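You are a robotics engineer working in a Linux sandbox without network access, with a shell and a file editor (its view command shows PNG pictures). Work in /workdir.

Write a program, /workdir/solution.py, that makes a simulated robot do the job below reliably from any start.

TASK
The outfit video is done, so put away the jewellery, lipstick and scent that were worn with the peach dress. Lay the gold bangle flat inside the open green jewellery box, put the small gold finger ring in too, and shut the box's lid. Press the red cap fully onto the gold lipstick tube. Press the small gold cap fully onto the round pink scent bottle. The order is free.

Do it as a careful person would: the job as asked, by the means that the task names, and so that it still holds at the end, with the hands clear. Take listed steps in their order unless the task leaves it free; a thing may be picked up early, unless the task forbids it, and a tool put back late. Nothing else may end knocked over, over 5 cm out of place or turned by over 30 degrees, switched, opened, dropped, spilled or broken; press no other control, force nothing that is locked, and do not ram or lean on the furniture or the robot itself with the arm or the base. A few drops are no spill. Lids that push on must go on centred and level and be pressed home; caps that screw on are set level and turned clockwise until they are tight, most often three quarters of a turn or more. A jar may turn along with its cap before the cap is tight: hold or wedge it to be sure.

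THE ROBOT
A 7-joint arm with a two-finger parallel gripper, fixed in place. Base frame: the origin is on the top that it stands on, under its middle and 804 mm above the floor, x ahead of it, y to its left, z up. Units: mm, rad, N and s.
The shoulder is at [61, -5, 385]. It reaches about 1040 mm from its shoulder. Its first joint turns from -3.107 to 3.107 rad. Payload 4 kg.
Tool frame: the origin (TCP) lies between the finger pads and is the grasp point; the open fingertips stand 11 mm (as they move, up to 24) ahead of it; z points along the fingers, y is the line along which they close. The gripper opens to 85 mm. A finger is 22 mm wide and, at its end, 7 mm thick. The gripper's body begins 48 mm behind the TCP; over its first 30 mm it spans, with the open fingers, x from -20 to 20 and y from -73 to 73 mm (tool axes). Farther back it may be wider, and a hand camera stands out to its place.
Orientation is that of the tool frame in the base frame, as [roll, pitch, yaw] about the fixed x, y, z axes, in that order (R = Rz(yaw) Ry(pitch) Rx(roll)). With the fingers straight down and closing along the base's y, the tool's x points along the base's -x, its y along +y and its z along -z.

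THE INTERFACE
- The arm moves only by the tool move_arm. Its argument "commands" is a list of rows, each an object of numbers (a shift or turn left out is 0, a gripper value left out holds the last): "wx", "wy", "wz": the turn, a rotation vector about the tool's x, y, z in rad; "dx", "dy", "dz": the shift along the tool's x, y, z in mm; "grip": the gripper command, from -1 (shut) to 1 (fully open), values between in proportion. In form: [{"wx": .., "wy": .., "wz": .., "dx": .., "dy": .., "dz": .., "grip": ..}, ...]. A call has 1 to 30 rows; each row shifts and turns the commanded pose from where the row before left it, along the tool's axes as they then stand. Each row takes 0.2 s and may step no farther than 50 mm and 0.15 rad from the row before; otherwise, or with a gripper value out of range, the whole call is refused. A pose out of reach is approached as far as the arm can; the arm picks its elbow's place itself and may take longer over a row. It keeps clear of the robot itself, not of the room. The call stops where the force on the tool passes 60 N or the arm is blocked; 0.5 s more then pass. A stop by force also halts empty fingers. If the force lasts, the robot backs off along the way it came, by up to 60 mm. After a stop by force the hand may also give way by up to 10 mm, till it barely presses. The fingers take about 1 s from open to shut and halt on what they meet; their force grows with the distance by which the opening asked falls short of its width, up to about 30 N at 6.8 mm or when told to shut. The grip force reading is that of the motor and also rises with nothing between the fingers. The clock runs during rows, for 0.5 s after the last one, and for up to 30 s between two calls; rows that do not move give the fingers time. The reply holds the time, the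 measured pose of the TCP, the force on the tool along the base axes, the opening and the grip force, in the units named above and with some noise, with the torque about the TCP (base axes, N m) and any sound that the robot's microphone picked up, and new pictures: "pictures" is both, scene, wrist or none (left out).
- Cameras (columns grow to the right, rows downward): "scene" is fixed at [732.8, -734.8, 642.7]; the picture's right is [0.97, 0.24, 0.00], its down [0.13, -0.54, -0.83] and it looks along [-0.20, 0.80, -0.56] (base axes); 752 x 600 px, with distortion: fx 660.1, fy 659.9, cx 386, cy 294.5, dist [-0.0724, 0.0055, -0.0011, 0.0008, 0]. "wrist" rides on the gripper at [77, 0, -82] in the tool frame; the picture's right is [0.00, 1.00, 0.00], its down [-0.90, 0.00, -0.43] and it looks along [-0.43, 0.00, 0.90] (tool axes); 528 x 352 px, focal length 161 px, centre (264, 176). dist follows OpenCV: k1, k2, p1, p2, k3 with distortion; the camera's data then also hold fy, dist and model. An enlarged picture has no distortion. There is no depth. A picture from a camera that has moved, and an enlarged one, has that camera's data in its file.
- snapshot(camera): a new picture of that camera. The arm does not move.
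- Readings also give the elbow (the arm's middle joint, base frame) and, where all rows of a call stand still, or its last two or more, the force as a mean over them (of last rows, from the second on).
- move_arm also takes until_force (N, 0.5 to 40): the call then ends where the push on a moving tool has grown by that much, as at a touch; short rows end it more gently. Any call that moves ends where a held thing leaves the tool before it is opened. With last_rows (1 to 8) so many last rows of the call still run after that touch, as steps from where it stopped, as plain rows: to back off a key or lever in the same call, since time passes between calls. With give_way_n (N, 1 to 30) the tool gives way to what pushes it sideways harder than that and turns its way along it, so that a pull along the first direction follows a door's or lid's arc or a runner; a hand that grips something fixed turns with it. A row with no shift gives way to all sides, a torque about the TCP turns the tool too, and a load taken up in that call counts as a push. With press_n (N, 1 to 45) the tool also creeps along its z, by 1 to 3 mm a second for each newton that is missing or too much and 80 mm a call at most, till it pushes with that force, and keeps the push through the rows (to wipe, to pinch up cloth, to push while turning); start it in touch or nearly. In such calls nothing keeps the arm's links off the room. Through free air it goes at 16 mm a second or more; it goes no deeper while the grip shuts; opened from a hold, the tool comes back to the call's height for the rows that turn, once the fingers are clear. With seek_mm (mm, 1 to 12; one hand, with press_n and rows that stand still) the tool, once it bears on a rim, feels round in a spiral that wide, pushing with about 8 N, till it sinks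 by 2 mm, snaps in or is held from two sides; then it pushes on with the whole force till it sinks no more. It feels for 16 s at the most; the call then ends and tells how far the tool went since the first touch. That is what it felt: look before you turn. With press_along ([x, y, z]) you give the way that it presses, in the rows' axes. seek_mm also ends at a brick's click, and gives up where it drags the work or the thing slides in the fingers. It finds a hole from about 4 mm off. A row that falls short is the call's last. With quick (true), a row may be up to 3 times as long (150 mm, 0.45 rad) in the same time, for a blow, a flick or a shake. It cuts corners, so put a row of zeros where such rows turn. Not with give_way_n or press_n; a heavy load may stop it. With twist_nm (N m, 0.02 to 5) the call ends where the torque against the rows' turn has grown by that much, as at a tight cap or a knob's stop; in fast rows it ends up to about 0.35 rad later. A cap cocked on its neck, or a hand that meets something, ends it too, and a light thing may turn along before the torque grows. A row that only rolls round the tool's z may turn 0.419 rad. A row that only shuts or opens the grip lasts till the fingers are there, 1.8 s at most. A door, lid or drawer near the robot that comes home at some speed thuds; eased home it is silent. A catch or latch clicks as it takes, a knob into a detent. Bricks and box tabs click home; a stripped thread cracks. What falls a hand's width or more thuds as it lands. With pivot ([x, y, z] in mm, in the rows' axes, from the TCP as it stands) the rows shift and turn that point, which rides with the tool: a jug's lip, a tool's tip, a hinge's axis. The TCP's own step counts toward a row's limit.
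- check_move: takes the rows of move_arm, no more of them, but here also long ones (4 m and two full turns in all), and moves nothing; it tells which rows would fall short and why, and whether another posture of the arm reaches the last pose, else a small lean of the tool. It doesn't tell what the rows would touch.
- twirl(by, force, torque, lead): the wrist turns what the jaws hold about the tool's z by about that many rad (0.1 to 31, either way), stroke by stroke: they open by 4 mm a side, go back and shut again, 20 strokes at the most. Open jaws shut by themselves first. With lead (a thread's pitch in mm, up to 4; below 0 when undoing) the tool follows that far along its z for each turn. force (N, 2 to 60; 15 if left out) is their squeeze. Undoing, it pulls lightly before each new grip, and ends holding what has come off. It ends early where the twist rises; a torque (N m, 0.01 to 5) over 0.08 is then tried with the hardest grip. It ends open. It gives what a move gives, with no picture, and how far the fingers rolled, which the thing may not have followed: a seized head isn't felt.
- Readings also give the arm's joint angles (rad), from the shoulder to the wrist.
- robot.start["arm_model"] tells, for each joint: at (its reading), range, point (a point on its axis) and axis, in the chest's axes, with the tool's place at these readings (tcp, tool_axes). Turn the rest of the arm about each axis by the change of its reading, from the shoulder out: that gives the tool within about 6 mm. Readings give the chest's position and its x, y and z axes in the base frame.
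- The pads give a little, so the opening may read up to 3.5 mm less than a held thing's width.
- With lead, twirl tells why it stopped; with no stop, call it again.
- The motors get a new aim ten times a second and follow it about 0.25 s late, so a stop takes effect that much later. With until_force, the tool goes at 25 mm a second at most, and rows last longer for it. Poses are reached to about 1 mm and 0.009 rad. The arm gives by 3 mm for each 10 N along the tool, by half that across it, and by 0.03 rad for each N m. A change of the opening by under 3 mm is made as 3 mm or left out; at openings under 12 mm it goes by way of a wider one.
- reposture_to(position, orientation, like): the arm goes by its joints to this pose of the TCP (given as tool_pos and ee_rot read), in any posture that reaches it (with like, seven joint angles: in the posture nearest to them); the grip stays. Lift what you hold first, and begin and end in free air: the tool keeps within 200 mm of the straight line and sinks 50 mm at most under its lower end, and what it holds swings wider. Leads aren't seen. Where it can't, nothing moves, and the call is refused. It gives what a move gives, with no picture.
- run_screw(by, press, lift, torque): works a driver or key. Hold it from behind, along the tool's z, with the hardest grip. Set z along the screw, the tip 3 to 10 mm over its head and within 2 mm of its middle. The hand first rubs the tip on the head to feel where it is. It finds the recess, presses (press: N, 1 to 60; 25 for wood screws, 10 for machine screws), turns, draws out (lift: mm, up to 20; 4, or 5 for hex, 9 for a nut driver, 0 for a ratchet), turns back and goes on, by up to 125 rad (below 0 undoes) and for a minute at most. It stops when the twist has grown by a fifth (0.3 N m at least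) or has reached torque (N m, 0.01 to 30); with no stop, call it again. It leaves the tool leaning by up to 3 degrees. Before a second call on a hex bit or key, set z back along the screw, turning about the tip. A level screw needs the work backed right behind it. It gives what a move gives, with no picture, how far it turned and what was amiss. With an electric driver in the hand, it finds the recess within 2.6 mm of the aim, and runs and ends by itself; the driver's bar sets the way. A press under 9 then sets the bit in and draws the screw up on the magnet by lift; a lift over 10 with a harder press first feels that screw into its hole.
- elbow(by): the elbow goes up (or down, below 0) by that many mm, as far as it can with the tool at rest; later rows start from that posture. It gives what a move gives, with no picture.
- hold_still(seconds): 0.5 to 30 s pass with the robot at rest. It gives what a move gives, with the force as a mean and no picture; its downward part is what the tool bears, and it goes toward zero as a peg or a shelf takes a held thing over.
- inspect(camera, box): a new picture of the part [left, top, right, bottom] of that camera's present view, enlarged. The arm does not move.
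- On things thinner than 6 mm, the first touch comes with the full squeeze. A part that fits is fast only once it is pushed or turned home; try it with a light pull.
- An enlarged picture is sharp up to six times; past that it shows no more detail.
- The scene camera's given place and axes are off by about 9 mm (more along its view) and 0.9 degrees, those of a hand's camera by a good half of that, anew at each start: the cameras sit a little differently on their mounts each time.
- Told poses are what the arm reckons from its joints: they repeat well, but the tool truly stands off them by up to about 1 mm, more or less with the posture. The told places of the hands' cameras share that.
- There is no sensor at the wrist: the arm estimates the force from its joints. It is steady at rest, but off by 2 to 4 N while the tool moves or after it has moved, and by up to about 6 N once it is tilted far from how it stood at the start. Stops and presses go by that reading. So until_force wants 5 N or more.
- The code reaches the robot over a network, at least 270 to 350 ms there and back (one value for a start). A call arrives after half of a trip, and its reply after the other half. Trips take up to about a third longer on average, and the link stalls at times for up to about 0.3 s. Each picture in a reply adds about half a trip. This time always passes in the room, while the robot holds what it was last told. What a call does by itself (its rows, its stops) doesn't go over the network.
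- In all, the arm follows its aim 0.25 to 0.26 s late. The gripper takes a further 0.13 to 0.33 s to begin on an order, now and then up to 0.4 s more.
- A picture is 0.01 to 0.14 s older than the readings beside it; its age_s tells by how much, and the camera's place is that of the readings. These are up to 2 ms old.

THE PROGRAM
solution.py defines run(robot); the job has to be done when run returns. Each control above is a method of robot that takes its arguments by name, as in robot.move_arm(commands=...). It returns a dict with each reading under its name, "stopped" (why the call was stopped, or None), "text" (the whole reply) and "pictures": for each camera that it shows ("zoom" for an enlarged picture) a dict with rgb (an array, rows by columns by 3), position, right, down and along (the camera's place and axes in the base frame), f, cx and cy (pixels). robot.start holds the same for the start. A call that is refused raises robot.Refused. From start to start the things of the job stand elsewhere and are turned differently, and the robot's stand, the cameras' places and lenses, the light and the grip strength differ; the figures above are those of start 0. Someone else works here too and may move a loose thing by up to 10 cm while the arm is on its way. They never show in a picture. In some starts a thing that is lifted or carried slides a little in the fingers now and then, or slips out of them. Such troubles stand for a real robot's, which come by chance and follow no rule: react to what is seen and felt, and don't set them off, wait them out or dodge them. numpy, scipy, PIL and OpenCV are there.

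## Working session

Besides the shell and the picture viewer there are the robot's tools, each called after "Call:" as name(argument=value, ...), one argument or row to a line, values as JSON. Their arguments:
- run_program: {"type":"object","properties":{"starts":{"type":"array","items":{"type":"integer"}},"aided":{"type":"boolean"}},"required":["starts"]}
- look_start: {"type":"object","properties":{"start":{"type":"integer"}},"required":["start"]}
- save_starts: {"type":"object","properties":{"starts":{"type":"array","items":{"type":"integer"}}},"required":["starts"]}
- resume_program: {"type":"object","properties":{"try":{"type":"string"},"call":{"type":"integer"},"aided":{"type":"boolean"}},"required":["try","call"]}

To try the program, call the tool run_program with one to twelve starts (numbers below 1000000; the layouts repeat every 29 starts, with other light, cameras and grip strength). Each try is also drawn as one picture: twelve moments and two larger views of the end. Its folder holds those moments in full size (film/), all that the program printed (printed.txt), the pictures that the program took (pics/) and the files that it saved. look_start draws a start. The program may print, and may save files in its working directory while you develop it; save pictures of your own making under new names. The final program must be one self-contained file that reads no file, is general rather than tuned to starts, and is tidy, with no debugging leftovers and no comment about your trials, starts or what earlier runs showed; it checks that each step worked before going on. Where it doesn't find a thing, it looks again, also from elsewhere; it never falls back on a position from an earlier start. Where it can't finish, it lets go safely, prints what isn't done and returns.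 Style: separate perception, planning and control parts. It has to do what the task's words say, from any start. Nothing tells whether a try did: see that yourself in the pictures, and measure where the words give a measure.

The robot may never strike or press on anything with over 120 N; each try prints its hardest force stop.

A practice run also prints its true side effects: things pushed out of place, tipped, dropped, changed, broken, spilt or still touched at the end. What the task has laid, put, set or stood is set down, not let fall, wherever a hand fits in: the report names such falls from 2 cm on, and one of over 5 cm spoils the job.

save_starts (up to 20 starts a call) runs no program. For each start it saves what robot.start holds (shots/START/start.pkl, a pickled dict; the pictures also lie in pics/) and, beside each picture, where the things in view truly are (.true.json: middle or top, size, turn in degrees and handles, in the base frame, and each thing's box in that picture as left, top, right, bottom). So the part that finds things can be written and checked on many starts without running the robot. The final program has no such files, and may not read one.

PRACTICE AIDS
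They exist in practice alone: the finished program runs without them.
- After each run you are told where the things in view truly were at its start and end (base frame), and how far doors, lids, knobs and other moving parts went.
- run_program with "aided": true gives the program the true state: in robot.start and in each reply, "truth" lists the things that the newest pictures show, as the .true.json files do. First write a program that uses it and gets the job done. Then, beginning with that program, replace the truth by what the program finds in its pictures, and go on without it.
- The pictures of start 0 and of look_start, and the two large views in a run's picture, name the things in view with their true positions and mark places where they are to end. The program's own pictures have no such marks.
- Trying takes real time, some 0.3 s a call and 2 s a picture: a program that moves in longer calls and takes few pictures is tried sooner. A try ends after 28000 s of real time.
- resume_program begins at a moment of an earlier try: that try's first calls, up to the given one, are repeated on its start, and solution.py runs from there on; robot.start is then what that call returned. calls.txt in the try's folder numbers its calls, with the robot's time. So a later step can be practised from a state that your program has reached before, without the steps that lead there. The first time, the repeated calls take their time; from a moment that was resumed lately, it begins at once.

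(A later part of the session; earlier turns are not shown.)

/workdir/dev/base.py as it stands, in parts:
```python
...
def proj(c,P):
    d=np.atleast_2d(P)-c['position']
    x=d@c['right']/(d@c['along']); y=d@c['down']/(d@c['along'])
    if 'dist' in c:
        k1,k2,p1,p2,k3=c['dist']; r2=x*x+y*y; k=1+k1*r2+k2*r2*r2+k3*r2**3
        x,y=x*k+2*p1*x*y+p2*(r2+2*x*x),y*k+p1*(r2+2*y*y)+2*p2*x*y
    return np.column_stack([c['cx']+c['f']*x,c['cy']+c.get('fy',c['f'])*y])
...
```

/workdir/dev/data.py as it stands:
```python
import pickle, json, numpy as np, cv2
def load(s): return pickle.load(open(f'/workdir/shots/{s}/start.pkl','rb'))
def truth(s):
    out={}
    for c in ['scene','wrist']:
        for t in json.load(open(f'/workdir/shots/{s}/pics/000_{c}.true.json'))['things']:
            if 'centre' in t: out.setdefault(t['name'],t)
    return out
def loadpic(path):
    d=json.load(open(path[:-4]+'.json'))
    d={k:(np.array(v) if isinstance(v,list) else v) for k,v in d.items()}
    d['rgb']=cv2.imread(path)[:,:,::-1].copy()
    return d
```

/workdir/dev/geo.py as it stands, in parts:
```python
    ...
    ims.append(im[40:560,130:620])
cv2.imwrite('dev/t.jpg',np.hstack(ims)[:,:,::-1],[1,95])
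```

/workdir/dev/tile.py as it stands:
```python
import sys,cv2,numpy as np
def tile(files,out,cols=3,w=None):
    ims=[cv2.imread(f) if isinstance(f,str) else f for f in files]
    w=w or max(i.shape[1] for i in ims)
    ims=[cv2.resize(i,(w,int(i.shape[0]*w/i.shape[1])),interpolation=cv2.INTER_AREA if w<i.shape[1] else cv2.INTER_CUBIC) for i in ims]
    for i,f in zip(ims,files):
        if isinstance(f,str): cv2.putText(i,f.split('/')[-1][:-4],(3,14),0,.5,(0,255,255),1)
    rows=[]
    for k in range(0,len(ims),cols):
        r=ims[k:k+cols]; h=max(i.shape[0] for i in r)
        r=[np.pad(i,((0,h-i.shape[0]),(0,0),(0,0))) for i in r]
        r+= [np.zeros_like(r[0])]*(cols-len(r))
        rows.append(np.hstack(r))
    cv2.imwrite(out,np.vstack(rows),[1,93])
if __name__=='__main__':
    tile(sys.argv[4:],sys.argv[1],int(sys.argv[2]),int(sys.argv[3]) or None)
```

Call:
run_program(
  starts=[0,1,2,4,7,8,9,12,15,20,22,27],
  aided=true,
)

```text
start 0: the program ran to its end; ended at 70 s after 51 calls; force stops 0; side effects: none; picture: runs/008_start0/film.png
truly, at the start (base frame, mm): bangle middle [687.0, -231.0, -1.0], turned -5.0 degrees; jewellery box top [503.0, 96.0, 2.0], turned 60.0 degrees; ring middle [634.0, -17.0, -2.0], turned 100.0 degrees; jewellery box middle [503.0, 96.0, 21.0], turned 60.0 degrees; jewellery box lid middle [539.0, 156.0, 105.0], turned to 100.0 degrees (shut 0.0, open 100.0); red lipstick middle [321.0, 288.0, 28.0], turned -140.0 degrees; rose scent bottle middle [798.0, -158.0, 31.0], turned 97.0 degrees; red lipstick cap middle [311.0, 212.0, 16.0], turned 135.0 degrees
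truly, at the end (base frame, mm): bangle middle [687.0, -231.0, -1.0], turned -5.0 degrees; jewellery box top [503.0, 96.0, 2.0], turned 60.0 degrees; ring middle [634.0, -17.0, -2.0], turned 100.0 degrees; jewellery box middle [503.0, 96.0, 21.0], turned 60.0 degrees; jewellery box lid middle [539.0, 156.0, 105.0], turned to 100.0 degrees (shut 0.0, open 100.0); red lipstick middle [321.0, 288.0, 28.0], turned -140.0 degrees; rose scent bottle middle [798.0, -158.0, 31.0], turned 97.0 degrees; polish lid middle [410.0, -170.0, 11.0], turned 135.0 degrees; polish tin middle [410.0, -170.0, 4.0], turned 135.0 degrees; polish dauber middle [354.0, -99.0, 33.0], turned 135.0 degrees; rose scent cap middle [841.0, -233.0, 7.0], turned 135.0 degrees; shoe brush middle [301.0, -194.0, 16.0], turned 140.0 degrees
truly, parts that move: jewellery box lid turns from 0 (shut) to 100 (open) degrees: 100 at the start, 100 to 100 on the way, 100 at the end; third bench drawer slides from 0 (shut) to 340 (open) mm: -0 at the start, -0 to -0 on the way, -0 at the end

start 1: the program ran to its end; ended at 77 s after 51 calls; force stops 0; side effects: none; picture: runs/008_start1/film.png
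truly, at the start (base frame, mm): bangle middle [536.0, 410.0, -1.0], turned -122.0 degrees; jewellery box top [333.0, 341.0, 2.0], turned -122.0 degrees; ring middle [484.0, 188.0, -2.0], turned 117.0 degrees; jewellery box middle [333.0, 341.0, 21.0], turned -122.0 degrees; jewellery box lid middle [296.0, 282.0, 105.0], turned to 100.0 degrees (shut 0.0, open 100.0); red lipstick middle [291.0, 190.0, 28.0], turned 135.0 degrees; rose scent bottle middle [830.0, 419.0, 31.0], turned -76.0 degrees; red lipstick cap middle [20.0, 320.0, 16.0], turned 180.0 degrees; polish dauber middle [270.0, 130.0, 33.0], turned 180.0 degrees; polish lid middle [360.0, 120.0, 11.0], turned 180.0 degrees; polish tin middle [360.0, 120.0, 4.0], turned 180.0 degrees; third bench drawer middle [338.0, 242.0, -131.0], slid to -0.0 (shut 0.0, open 340.0); shoe brush middle [300.0, 25.0, 16.0], turned -175.0 degrees
truly, at the end (base frame, mm): bangle middle [536.0, 410.0, -1.0], turned -122.0 degrees; jewellery box top [333.0, 341.0, 2.0], turned -122.0 degrees; ring middle [484.0, 188.0, -2.0], turned 117.0 degrees; jewellery box middle [333.0, 341.0, 21.0], turned -122.0 degrees; jewellery box lid middle [296.0, 282.0, 105.0], turned to 100.0 degrees (shut 0.0, open 100.0); red lipstick middle [291.0, 190.0, 28.0], turned 135.0 degrees; rose scent bottle middle [830.0, 419.0, 31.0], turned -76.0 degrees; polish lid middle [360.0, 120.0, 11.0], turned 180.0 degrees; polish tin middle [360.0, 120.0, 4.0], turned 180.0 degrees; polish dauber middle [270.0, 130.0, 33.0], turned 180.0 degrees; shoe brush middle [300.0, 25.0, 16.0], turned -175.0 degrees; third bench drawer middle [338.0, 242.0, -131.0], slid to -0.0 (shut 0.0, open 340.0); boot lace end middle [389.0, -194.0, 177.0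]; boot lace end middle [311.0, -194.0, 177.0]; boot lace end middle [279.0, -189.0, 177.0]; laced boot middle [353.0, -181.0, 114.0], turned -90.0 degrees
truly, parts that move: jewellery box lid turns from 0 (shut) to 100 (open) degrees: 100 at the start, 100 to 100 on the way, 100 at the end; third bench drawer slides from 0 (shut) to 340 (open) mm: -0 at the start, -0 to -0 on the way, -0 at the end; fourth bench drawer slides from 0 (shut) to 340 (open) mm: 0 at the start, 0 to 0 on the way, 0 at the end; second bench drawer slides from 0 (shut) to 340 (open) mm: 0 at the start, 0 to 0 on the way, 0 at the end

start 2: the program ran to its end; ended at 77 s after 51 calls; force stops 0; side effects: none; picture: runs/008_start2/film.png
truly, at the start (base frame, mm): bangle middle [572.0, 360.0, -1.0], turned 118.0 degrees; jewellery box top [336.0, 370.0, 2.0], turned 124.0 degrees; ring middle [515.0, 241.0, -2.0], turned 119.0 degrees; jewellery box middle [336.0, 370.0, 21.0], turned 124.0 degrees; jewellery box lid middle [298.0, 428.0, 105.0], turned to 100.0 degrees (shut 0.0, open 100.0); red lipstick middle [158.0, 281.0, 28.0], turned -177.0 degrees; rose scent bottle middle [727.0, 418.0, 31.0], turned -114.0 degrees; red lipstick cap middle [120.0, 320.0, 16.0], turned 180.0 degrees
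truly, at the end (base frame, mm): bangle middle [572.0, 360.0, -1.0], turned 118.0 degrees; jewellery box top [336.0, 370.0, 2.0], turned 124.0 degrees; ring middle [515.0, 241.0, -2.0], turned 119.0 degrees; jewellery box middle [336.0, 370.0, 21.0], turned 124.0 degrees; jewellery box lid middle [298.0, 428.0, 105.0], turned to 100.0 degrees (shut 0.0, open 100.0); red lipstick middle [158.0, 281.0, 28.0], turned -177.0 degrees; rose scent bottle middle [727.0, 418.0, 31.0], turned -114.0 degrees; rose scent cap middle [810.0, 380.0, 7.0], turned 180.0 degrees; polish lid middle [460.0, 120.0, 11.0], turned 180.0 degrees; polish tin middle [460.0, 120.0, 4.0], turned 180.0 degrees
truly, parts that move: jewellery box lid turns from 0 (shut) to 100 (open) degrees: 100 at the start, 100 to 100 on the way, 100 at the end

start 4: the program ran to its end; ended at 77 s after 51 calls; force stops 0; side effects: none; picture: runs/008_start4/film.png
truly, at the start (base frame, mm): bangle middle [805.0, -76.0, -1.0], turned 124.0 degrees; jewellery box top [645.0, -100.0, 2.0], turned -138.0 degrees; ring middle [705.0, -19.0, -2.0], turned 168.0 degrees; jewellery box middle [645.0, -100.0, 21.0], turned -138.0 degrees; jewellery box lid middle [593.0, -147.0, 105.0], turned to 100.0 degrees (shut 0.0, open 100.0); red lipstick middle [297.0, 250.0, 28.0], turned 95.0 degrees; rose scent bottle middle [873.0, -308.0, 31.0], turned 80.0 degrees; red lipstick cap middle [346.0, 247.0, 16.0], turned 135.0 degrees; polish dauber middle [389.0, -64.0, 33.0], turned 135.0 degrees; polish lid middle [445.0, -134.0, 11.0], turned 135.0 degrees; polish tin middle [445.0, -134.0, 4.0], turned 135.0 degrees; shoe brush middle [336.0, -159.0, 16.0], turned 140.0 degrees
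truly, at the end (base frame, mm): bangle middle [805.0, -76.0, -1.0], turned 124.0 degrees; jewellery box top [645.0, -100.0, 2.0], turned -138.0 degrees; ring middle [705.0, -19.0, -2.0], turned 168.0 degrees; jewellery box middle [645.0, -100.0, 21.0], turned -138.0 degrees; jewellery box lid middle [593.0, -147.0, 105.0], turned to 100.0 degrees (shut 0.0, open 100.0); red lipstick middle [297.0, 250.0, 28.0], turned 95.0 degrees; rose scent bottle middle [873.0, -308.0, 31.0], turned 80.0 degrees; rose scent cap middle [877.0, -198.0, 7.0], turned 135.0 degrees; second bench drawer middle [873.0, -389.0, -131.0], slid to 0.0 (shut 0.0, open 340.0); right yoke tassel cord middle [768.0, -590.0, 1.0]; right neck tassel cord middle [735.0, -658.0, 1.0]; polish lid middle [445.0, -134.0, 11.0], turned 135.0 degrees
truly, parts that move: jewellery box lid turns from 0 (shut) to 100 (open) degrees: 100 at the start, 100 to 100 on the way, 100 at the end; fourth bench drawer slides from 0 (shut) to 340 (open) mm: 0 at the start, 0 to 0 on the way, 0 at the end; third bench drawer slides from 0 (shut) to 340 (open) mm: -0 at the start, -0 to -0 on the way, -0 at the end; second bench drawer slides from 0 (shut) to 340 (open) mm: 0 at the start, 0 to 0 on the way, 0 at the end

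start 7: the program ran to its end; ended at 73 s after 51 calls; force stops 0; side effects: none; picture: runs/008_start7/film.png
truly, at the start (base frame, mm): bangle middle [547.0, 414.0, -1.0], turned 13.0 degrees; jewellery box top [298.0, 331.0, 2.0], turned 95.0 degrees; ring middle [627.0, 335.0, -2.0], turned -97.0 degrees; jewellery box middle [298.0, 331.0, 21.0], turned 95.0 degrees; jewellery box lid middle [292.0, 400.0, 105.0], turned to 100.0 degrees (shut 0.0, open 100.0); red lipstick middle [294.0, 433.0, 28.0], turned -71.0 degrees; rose scent bottle middle [860.0, 278.0, 31.0], turned -136.0 degrees; polish dauber middle [270.0, 130.0, 33.0], turned 180.0 degrees; polish lid middle [360.0, 120.0, 11.0], turned 180.0 degrees; polish tin middle [360.0, 120.0, 4.0], turned 180.0 degrees; red lipstick cap middle [20.0, 320.0, 16.0], turned 180.0 degrees; shoe brush middle [300.0, 25.0, 16.0], turned -175.0 degrees
truly, at the end (base frame, mm): bangle middle [547.0, 414.0, -1.0], turned 13.0 degrees; ring middle [627.0, 335.0, -2.0], turned -97.0 degrees; jewellery box middle [298.0, 331.0, 21.0], turned 95.0 degrees; jewellery box lid middle [292.0, 400.0, 105.0], turned to 100.0 degrees (shut 0.0, open 100.0); red lipstick middle [294.0, 433.0, 28.0], turned -71.0 degrees; rose scent bottle middle [860.0, 278.0, 31.0], turned -136.0 degrees; rose scent cap middle [710.0, 380.0, 7.0], turned 180.0 degrees; right yoke tassel cord middle [911.0, 26.0, 1.0]; second bench drawer middle [842.0, 242.0, -131.0], slid to 0.0 (shut 0.0, open 340.0); right neck tassel cord middle [935.0, -46.0, 1.0]; left neck tassel cord middle [925.0, -88.0, 1.0]
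truly, parts that move: jewellery box lid turns from 0 (shut) to 100 (open) degrees: 100 at the start, 100 to 100 on the way, 100 at the end; fourth bench drawer slides from 0 (shut) to 340 (open) mm: 0 at the start, 0 to 0 on the way, 0 at the end; third bench drawer slides from 0 (shut) to 340 (open) mm: -0 at the start, -0 to -0 on the way, -0 at the end; second bench drawer slides from 0 (shut) to 340 (open) mm: 0 at the start, 0 to 0 on the way, 0 at the end

start 8: the program ran to its end; ended at 76 s after 51 calls; force stops 0; side effects: none; picture: runs/008_start8/film.png
truly, at the start (base frame, mm): bangle middle [470.0, 60.0, 3.0], turned 108.0 degrees; jewellery box top [703.0, -35.0, 6.0], turned -177.0 degrees; ring middle [392.0, 76.0, 2.0], turned 52.0 degrees; jewellery box middle [703.0, -35.0, 25.0], turned -177.0 degrees; jewellery box lid middle [634.0, -39.0, 109.0], turned to 100.0 degrees (shut 0.0, open 100.0); red lipstick middle [956.0, 91.0, 32.0], turned -141.0 degrees; rose scent bottle middle [304.0, 82.0, 35.0], turned -165.0 degrees; polish lid middle [640.0, 180.0, 15.0], turned 0.0 degrees; polish tin middle [640.0, 180.0, 8.0], turned 0.0 degrees; boot lace end middle [611.0, 494.0, 181.0]; shoe brush middle [700.0, 275.0, 20.0], turned 5.0 degrees; polish dauber middle [730.0, 170.0, 37.0], turned 0.0 degrees; boot lace end middle [689.0, 494.0, 181.0]; rose scent cap middle [290.0, -80.0, 11.0], turned 0.0 degrees; boot lace end middle [721.0, 489.0, 181.0]; laced boot middle [647.0, 481.0, 118.0], turned 90.0 degrees
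truly, at the end (base frame, mm): bangle middle [470.0, 60.0, 3.0], turned 108.0 degrees; jewellery box top [703.0, -35.0, 6.0], turned -177.0 degrees; ring middle [392.0, 76.0, 2.0], turned 52.0 degrees; jewellery box middle [703.0, -35.0, 25.0], turned -177.0 degrees; jewellery box lid middle [634.0, -39.0, 109.0], turned to 100.0 degrees (shut 0.0, open 100.0); red lipstick middle [956.0, 91.0, 32.0], turned -141.0 degrees; rose scent bottle middle [304.0, 82.0, 35.0], turned -165.0 degrees; rose scent cap middle [290.0, -80.0, 11.0], turned 0.0 degrees
truly, parts that move: jewellery box lid turns from 0 (shut) to 100 (open) degrees: 100 at the start, 100 to 100 on the way, 100 at the end
TRAVEL [949. -19. 230.] 0.0 0.7 margin 20 err 3.136847030567674 None [-0.044, 1.171, -0.075, 0.658, 0.099, 0.616, -0.04]

start 9: the program ran to its end; ended at 81 s after 51 calls; force stops 0; side effects: none; picture: runs/008_start9/film.png
truly, at the start (base frame, mm): bangle middle [769.0, -199.0, -1.0], turned 12.0 degrees; jewellery box top [532.0, 37.0, 2.0], turned 126.0 degrees; ring middle [590.0, -97.0, -2.0], turned -110.0 degrees; jewellery box middle [532.0, 37.0, 21.0], turned 126.0 degrees; jewellery box lid middle [491.0, 93.0, 105.0], turned to 100.0 degrees (shut 0.0, open 100.0); red lipstick middle [373.0, -70.0, 28.0], turned 62.0 degrees; rose scent bottle middle [822.0, -393.0, 31.0], turned -135.0 degrees; red lipstick cap middle [346.0, 177.0, 16.0], turned 135.0 degrees
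truly, at the end (base frame, mm): bangle middle [769.0, -199.0, -1.0], turned 12.0 degrees; jewellery box top [532.0, 37.0, 2.0], turned 126.0 degrees; ring middle [590.0, -97.0, -2.0], turned -110.0 degrees; jewellery box middle [532.0, 37.0, 21.0], turned 126.0 degrees; jewellery box lid middle [491.0, 93.0, 105.0], turned to 100.0 degrees (shut 0.0, open 100.0); red lipstick middle [373.0, -70.0, 28.0], turned 62.0 degrees; rose scent bottle middle [822.0, -393.0, 31.0], turned -135.0 degrees; rose scent cap middle [877.0, -269.0, 7.0], turned 135.0 degrees; right yoke tassel cord middle [768.0, -661.0, 1.0]; second bench drawer middle [873.0, -460.0, -131.0], slid to 0.0 (shut 0.0, open 340.0); polish lid middle [445.0, -205.0, 11.0], turned 135.0 degrees; polish tin middle [445.0, -205.0, 4.0], turned 135.0 degrees; right neck tassel cord middle [735.0, -729.0, 1.0]
truly, parts that move: jewellery box lid turns from 0 (shut) to 100 (open) degrees: 100 at the start, 100 to 100 on the way, 100 at the end; fourth bench drawer slides from 0 (shut) to 340 (open) mm: 0 at the start, 0 to 0 on the way, 0 at the end; third bench drawer slides from 0 (shut) to 340 (open) mm: -0 at the start, -0 to -0 on the way, -0 at the end; second bench drawer slides from 0 (shut) to 340 (open) mm: 0 at the start, 0 to 0 on the way, 0 at the end

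start 12: the program ran to its end; ended at 80 s after 51 calls; force stops 0; side effects: none; picture: runs/008_start12/film.png
truly, at the start (base frame, mm): bangle middle [672.0, 397.0, 3.0], turned -96.0 degrees; jewellery box top [371.0, 370.0, 6.0], turned -35.0 degrees; ring middle [648.0, 216.0, 2.0], turned -66.0 degrees; jewellery box middle [371.0, 370.0, 25.0], turned -35.0 degrees; jewellery box lid middle [428.0, 330.0, 109.0], turned to 100.0 degrees (shut 0.0, open 100.0); red lipstick middle [189.0, 213.0, 32.0], turned 59.0 degrees; rose scent bottle middle [920.0, 421.0, 35.0], turned -178.0 degrees; red lipstick cap middle [70.0, 320.0, 20.0], turned 180.0 degrees
truly, at the end (base frame, mm): bangle middle [672.0, 397.0, 3.0], turned -96.0 degrees; jewellery box top [371.0, 370.0, 6.0], turned -35.0 degrees; ring middle [648.0, 216.0, 2.0], turned -66.0 degrees; jewellery box middle [371.0, 370.0, 25.0], turned -35.0 degrees; jewellery box lid middle [428.0, 330.0, 109.0], turned to 100.0 degrees (shut 0.0, open 100.0); red lipstick middle [189.0, 213.0, 32.0], turned 59.0 degrees; rose scent bottle middle [920.0, 421.0, 35.0], turned -178.0 degrees; polish lid middle [410.0, 120.0, 15.0], turned 180.0 degrees; polish tin middle [410.0, 120.0, 8.0], turned 180.0 degrees; rose scent cap middle [760.0, 380.0, 11.0], turned 180.0 degrees; polish dauber middle [320.0, 130.0, 37.0], turned 180.0 degrees; shoe brush middle [350.0, 25.0, 20.0], turned -175.0 degrees; third bench drawer middle [388.0, 242.0, -127.0], slid to -0.0 (shut 0.0, open 340.0); boot lace end middle [439.0, -194.0, 181.0]; second bench drawer middle [893.0, 242.0, -127.0], slid to 0.0 (shut 0.0, open 340.0)
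truly, parts that move: jewellery box lid turns from 0 (shut) to 100 (open) degrees: 100 at the start, 100 to 100 on the way, 100 at the end; fourth bench drawer slides from 0 (shut) to 340 (open) mm: 0 at the start, 0 to 0 on the way, 0 at the end; third bench drawer slides from 0 (shut) to 340 (open) mm: -0 at the start, -0 to -0 on the way, -0 at the end; second bench drawer slides from 0 (shut) to 340 (open) mm: 0 at the start, 0 to 0 on the way, 0 at the end
TRAVEL [920. 421. 230.] 0.0 1.05 margin 15 err 6.316644678941495 None [0.478, 1.272, 0.079, 0.726, -0.386, 0.101, 0.318]

start 15: the program ran to its end; ended at 71 s after 45 calls; force stops 0; side effects: none; picture: runs/008_start15/film.png
truly, at the start (base frame, mm): bangle middle [479.0, -89.0, 3.0], turned 107.0 degrees; jewellery box top [661.0, 49.0, 6.0], turned -108.0 degrees; ring middle [616.0, -69.0, 2.0], turned -79.0 degrees; jewellery box middle [661.0, 49.0, 25.0], turned -108.0 degrees; jewellery box lid middle [640.0, -17.0, 109.0], turned to 100.0 degrees (shut 0.0, open 100.0); red lipstick middle [828.0, 30.0, 32.0], turned 166.0 degrees; rose scent bottle middle [468.0, 3.0, 35.0], turned 6.0 degrees; polish lid middle [640.0, 180.0, 15.0], turned 0.0 degrees; polish tin middle [640.0, 180.0, 8.0], turned 0.0 degrees; boot lace end middle [611.0, 494.0, 181.0]; polish dauber middle [730.0, 170.0, 37.0], turned 0.0 degrees; shoe brush middle [700.0, 275.0, 20.0], turned 5.0 degrees; boot lace end middle [689.0, 494.0, 181.0]; boot lace end middle [721.0, 489.0, 181.0]; laced boot middle [647.0, 481.0, 118.0], turned 90.0 degrees
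truly, at the end (base frame, mm): bangle middle [479.0, -89.0, 3.0], turned 107.0 degrees; ring middle [616.0, -69.0, 2.0], turned -79.0 degrees; jewellery box middle [661.0, 49.0, 25.0], turned -108.0 degrees; jewellery box lid middle [640.0, -17.0, 109.0], turned to 100.0 degrees (shut 0.0, open 100.0); red lipstick middle [828.0, 30.0, 32.0], turned 166.0 degrees; rose scent bottle middle [468.0, 3.0, 35.0], turned 6.0 degrees; rose scent cap middle [290.0, -80.0, 11.0], turned 0.0 degrees; second bench drawer middle [158.0, 58.0, -127.0], slid to 0.0 (shut 0.0, open 340.0)
truly, parts that move: jewellery box lid turns from 0 (shut) to 100 (open) degrees: 100 at the start, 100 to 100 on the way, 100 at the end; third bench drawer slides from 0 (shut) to 340 (open) mm: -0 at the start, -0 to -0 on the way, -0 at the end; second bench drawer slides from 0 (shut) to 340 (open) mm: 0 at the start, 0 to 0 on the way, 0 at the end; fourth bench drawer slides from 0 (shut) to 340 (open) mm: 0 at the start, 0 to 0 on the way, 0 at the end

start 20: the program ran to its end; ended at 76 s after 51 calls; force stops 0; side effects: none; picture: runs/008_start20/film.png
truly, at the start (base frame, mm): bangle middle [531.0, -136.0, -1.0], turned -82.0 degrees; jewellery box top [333.0, 97.0, 2.0], turned 55.0 degrees; ring middle [586.0, -281.0, -2.0], turned -15.0 degrees; jewellery box middle [333.0, 97.0, 21.0], turned 55.0 degrees; jewellery box lid middle [373.0, 154.0, 105.0], turned to 100.0 degrees (shut 0.0, open 100.0); red lipstick middle [167.0, 242.0, 28.0], turned 20.0 degrees; rose scent bottle middle [717.0, -327.0, 31.0], turned -77.0 degrees; polish lid middle [339.0, -170.0, 11.0], turned 135.0 degrees; polish tin middle [339.0, -170.0, 4.0],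 turned 135.0 degrees; polish dauber middle [283.0, -99.0, 33.0], turned 135.0 degrees; rose scent cap middle [771.0, -233.0, 7.0], turned 135.0 degrees; shoe brush middle [230.0, -194.0, 16.0], turned 140.0 degrees
truly, at the end (base frame, mm): bangle middle [531.0, -136.0, -1.0], turned -82.0 degrees; jewellery box top [333.0, 97.0, 2.0], turned 55.0 degrees; ring middle [586.0, -281.0, -2.0], turned -15.0 degrees; jewellery box middle [333.0, 97.0, 21.0], turned 55.0 degrees; jewellery box lid middle [373.0, 154.0, 105.0], turned to 100.0 degrees (shut 0.0, open 100.0); red lipstick middle [167.0, 242.0, 28.0], turned 20.0 degrees; rose scent bottle middle [717.0, -327.0, 31.0], turned -77.0 degrees; red lipstick cap middle [240.0, 212.0, 16.0], turned 135.0 degrees; polish dauber middle [283.0, -99.0, 33.0], turned 135.0 degrees
truly, parts that move: jewellery box lid turns from 0 (shut) to 100 (open) degrees: 100 at the start, 100 to 100 on the way, 100 at the end

start 22: the program ran to its end; ended at 79 s after 48 calls; force stops 0; side effects: none; picture: runs/008_start22/film.png
truly, at the start (base frame, mm): bangle middle [735.0, -199.0, 3.0], turned 35.0 degrees; jewellery box top [511.0, -35.0, 6.0], turned -21.0 degrees; ring middle [438.0, -141.0, 2.0], turned 64.0 degrees; jewellery box middle [511.0, -35.0, 25.0], turned -21.0 degrees; jewellery box lid middle [575.0, -60.0, 109.0], turned to 100.0 degrees (shut 0.0, open 100.0); red lipstick middle [348.0, 14.0, 32.0], turned 3.0 degrees; rose scent bottle middle [889.0, -484.0, 35.0], turned 74.0 degrees; boot lace end middle [209.0, -483.0, 181.0]; polish lid middle [410.0, -240.0, 15.0], turned 135.0 degrees; boot lace end middle [154.0, -427.0, 181.0]; polish tin middle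 [410.0, -240.0, 8.0], turned 135.0 degrees; shoe brush middle [301.0, -265.0, 20.0], turned 140.0 degrees; boot lace end middle [135.0, -401.0, 181.0]; polish dauber middle [354.0, -170.0, 37.0], turned 135.0 degrees; laced boot middle [192.0, -448.0, 118.0], turned -135.0 degrees; boot lace end middle [79.0, -346.0, 181.0]
truly, at the end (base frame, mm): bangle middle [735.0, -199.0, 3.0], turned 35.0 degrees; jewellery box top [511.0, -35.0, 6.0], turned -21.0 degrees; ring middle [438.0, -141.0, 2.0], turned 64.0 degrees; jewellery box middle [511.0, -35.0, 25.0], turned -21.0 degrees; jewellery box lid middle [575.0, -60.0, 109.0], turned to 100.0 degrees (shut 0.0, open 100.0); red lipstick middle [348.0, 14.0, 32.0], turned 3.0 degrees; rose scent bottle middle [889.0, -484.0, 35.0], turned 74.0 degrees; red lipstick cap middle [311.0, 141.0, 20.0], turned 135.0 degrees; polish dauber middle [354.0, -170.0, 37.0], turned 135.0 degrees; fourth bench drawer middle [124.0, 219.0, -127.0], slid to 0.0 (shut 0.0, open 340.0); polish lid middle [410.0, -240.0, 15.0], turned 135.0 degrees
truly, parts that move: jewellery box lid turns from 0 (shut) to 100 (open) degrees: 100 at the start, 100 to 100 on the way, 100 at the end; second bench drawer slides from 0 (shut) to 340 (open) mm: 0 at the start, 0 to 0 on the way, 0 at the end; third bench drawer slides from 0 (shut) to 340 (open) mm: -0 at the start, -0 to -0 on the way, -0 at the end; fourth bench drawer slides from 0 (shut) to 340 (open) mm: 0 at the start, 0 to 0 on the way, 0 at the end
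TRAVEL [ 889. -484.  230.] 0.0 1.13 margin 20 err 3.66196668472011 None [-0.497, 1.274, 0.103, 0.796, 0.614, -0.075, -0.7]

start 27: the program ran to its end; ended at 75 s after 51 calls; force stops 0; side effects: none; picture: runs/008_start27/film.png
truly, at the start (base frame, mm): bangle middle [788.0, -87.0, -1.0], turned -142.0 degrees; jewellery box top [525.0, 33.0, 2.0], turned 152.0 degrees; ring middle [675.0, 4.0, -2.0], turned -170.0 degrees; jewellery box middle [525.0, 33.0, 21.0], turned 152.0 degrees; jewellery box lid middle [463.0, 65.0, 105.0], turned to 100.0 degrees (shut 0.0, open 100.0); red lipstick middle [474.0, 188.0, 28.0], turned 77.0 degrees; rose scent bottle middle [846.0, -317.0, 31.0], turned 5.0 degrees; polish dauber middle [424.0, -99.0, 33.0], turned 135.0 degrees; polish lid middle [481.0, -170.0, 11.0], turned 135.0 degrees; red lipstick cap middle [382.0, 212.0, 16.0], turned 135.0 degrees; polish tin middle [481.0, -170.0, 4.0], turned 135.0 degrees; shoe brush middle [371.0, -194.0, 16.0], turned 140.0 degrees
truly, at the end (base frame, mm): bangle middle [788.0, -87.0, -1.0], turned -142.0 degrees; ring middle [675.0, 4.0, -2.0], turned -170.0 degrees; jewellery box middle [525.0, 33.0, 21.0], turned 152.0 degrees; jewellery box lid middle [463.0, 65.0, 105.0], turned to 100.0 degrees (shut 0.0, open 100.0); red lipstick middle [474.0, 188.0, 28.0], turned 77.0 degrees; rose scent bottle middle [846.0, -317.0, 31.0], turned 5.0 degrees; rose scent cap middle [912.0, -233.0, 7.0], turned 135.0 degrees; polish lid middle [481.0, -170.0, 11.0], turned 135.0 degrees; polish tin middle [481.0, -170.0, 4.0], turned 135.0 degrees; second bench drawer middle [908.0, -424.0, -131.0], slid to 0.0 (shut 0.0, open 340.0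); right yoke tassel cord middle [804.0, -626.0, 1.0]; polish dauber middle [424.0, -99.0, 33.0], turned 135.0 degrees
truly, parts that move: jewellery box lid turns from 0 (shut) to 100 (open) degrees: 100 at the start, 100 to 100 on the way, 100 at the end; fourth bench drawer slides from 0 (shut) to 340 (open) mm: 0 at the start, 0 to 0 on the way, 0 at the end; third bench drawer slides from 0 (shut) to 340 (open) mm: -0 at the start, -0 to -0 on the way, -0 at the end; second bench drawer slides from 0 (shut) to 340 (open) mm: 0 at the start, 0 to 0 on the way, 0 at the end
```

```bash
cd /workdir
cat >> dev/data.py <<'E'
import glob
def dataset(s):
    d=pickle.load(open(glob.glob(f'/workdir/runs/008_start{s}/data.pkl')[0],'rb'))
    for x in d['D']: x['pic']['rgb']=cv2.imdecode(x['pic']['rgb'],1)
    return d
SS=[0,1,2,4,7,8,9,12,15,20,22,27]
E
cat > dev/v1.py <<'E'
import sys; sys.path.insert(0,'dev')
from data import *; from base import proj
rows=[]
DS={s:dataset(s) for s in SS}
for n in ['bangle','ring','red lipstick','red lipstick cap','rose scent bottle','rose scent cap','jewellery box wide']:
    r=[]
    for s in SS:
        x=[x for x in DS[s]['D'] if x['tag']==n][-1]; p=x['pic']
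        u,v=proj(p,DS[s]['T'][n.replace(' wide','')]['centre'])[0]; h=130 if n in('bangle','rose scent bottle') else 90
        r.append(cv2.resize(cv2.getRectSubPix(p['rgb'],(2*h,2*h),(u,v)),(150,150),interpolation=cv2.INTER_AREA))
    rows.append(np.hstack(r))
cv2.imwrite('dev/t.jpg',np.vstack(rows)[:,:,::-1],[1,95])
E
python3 dev/v1.py
```

```text
(no output)
```

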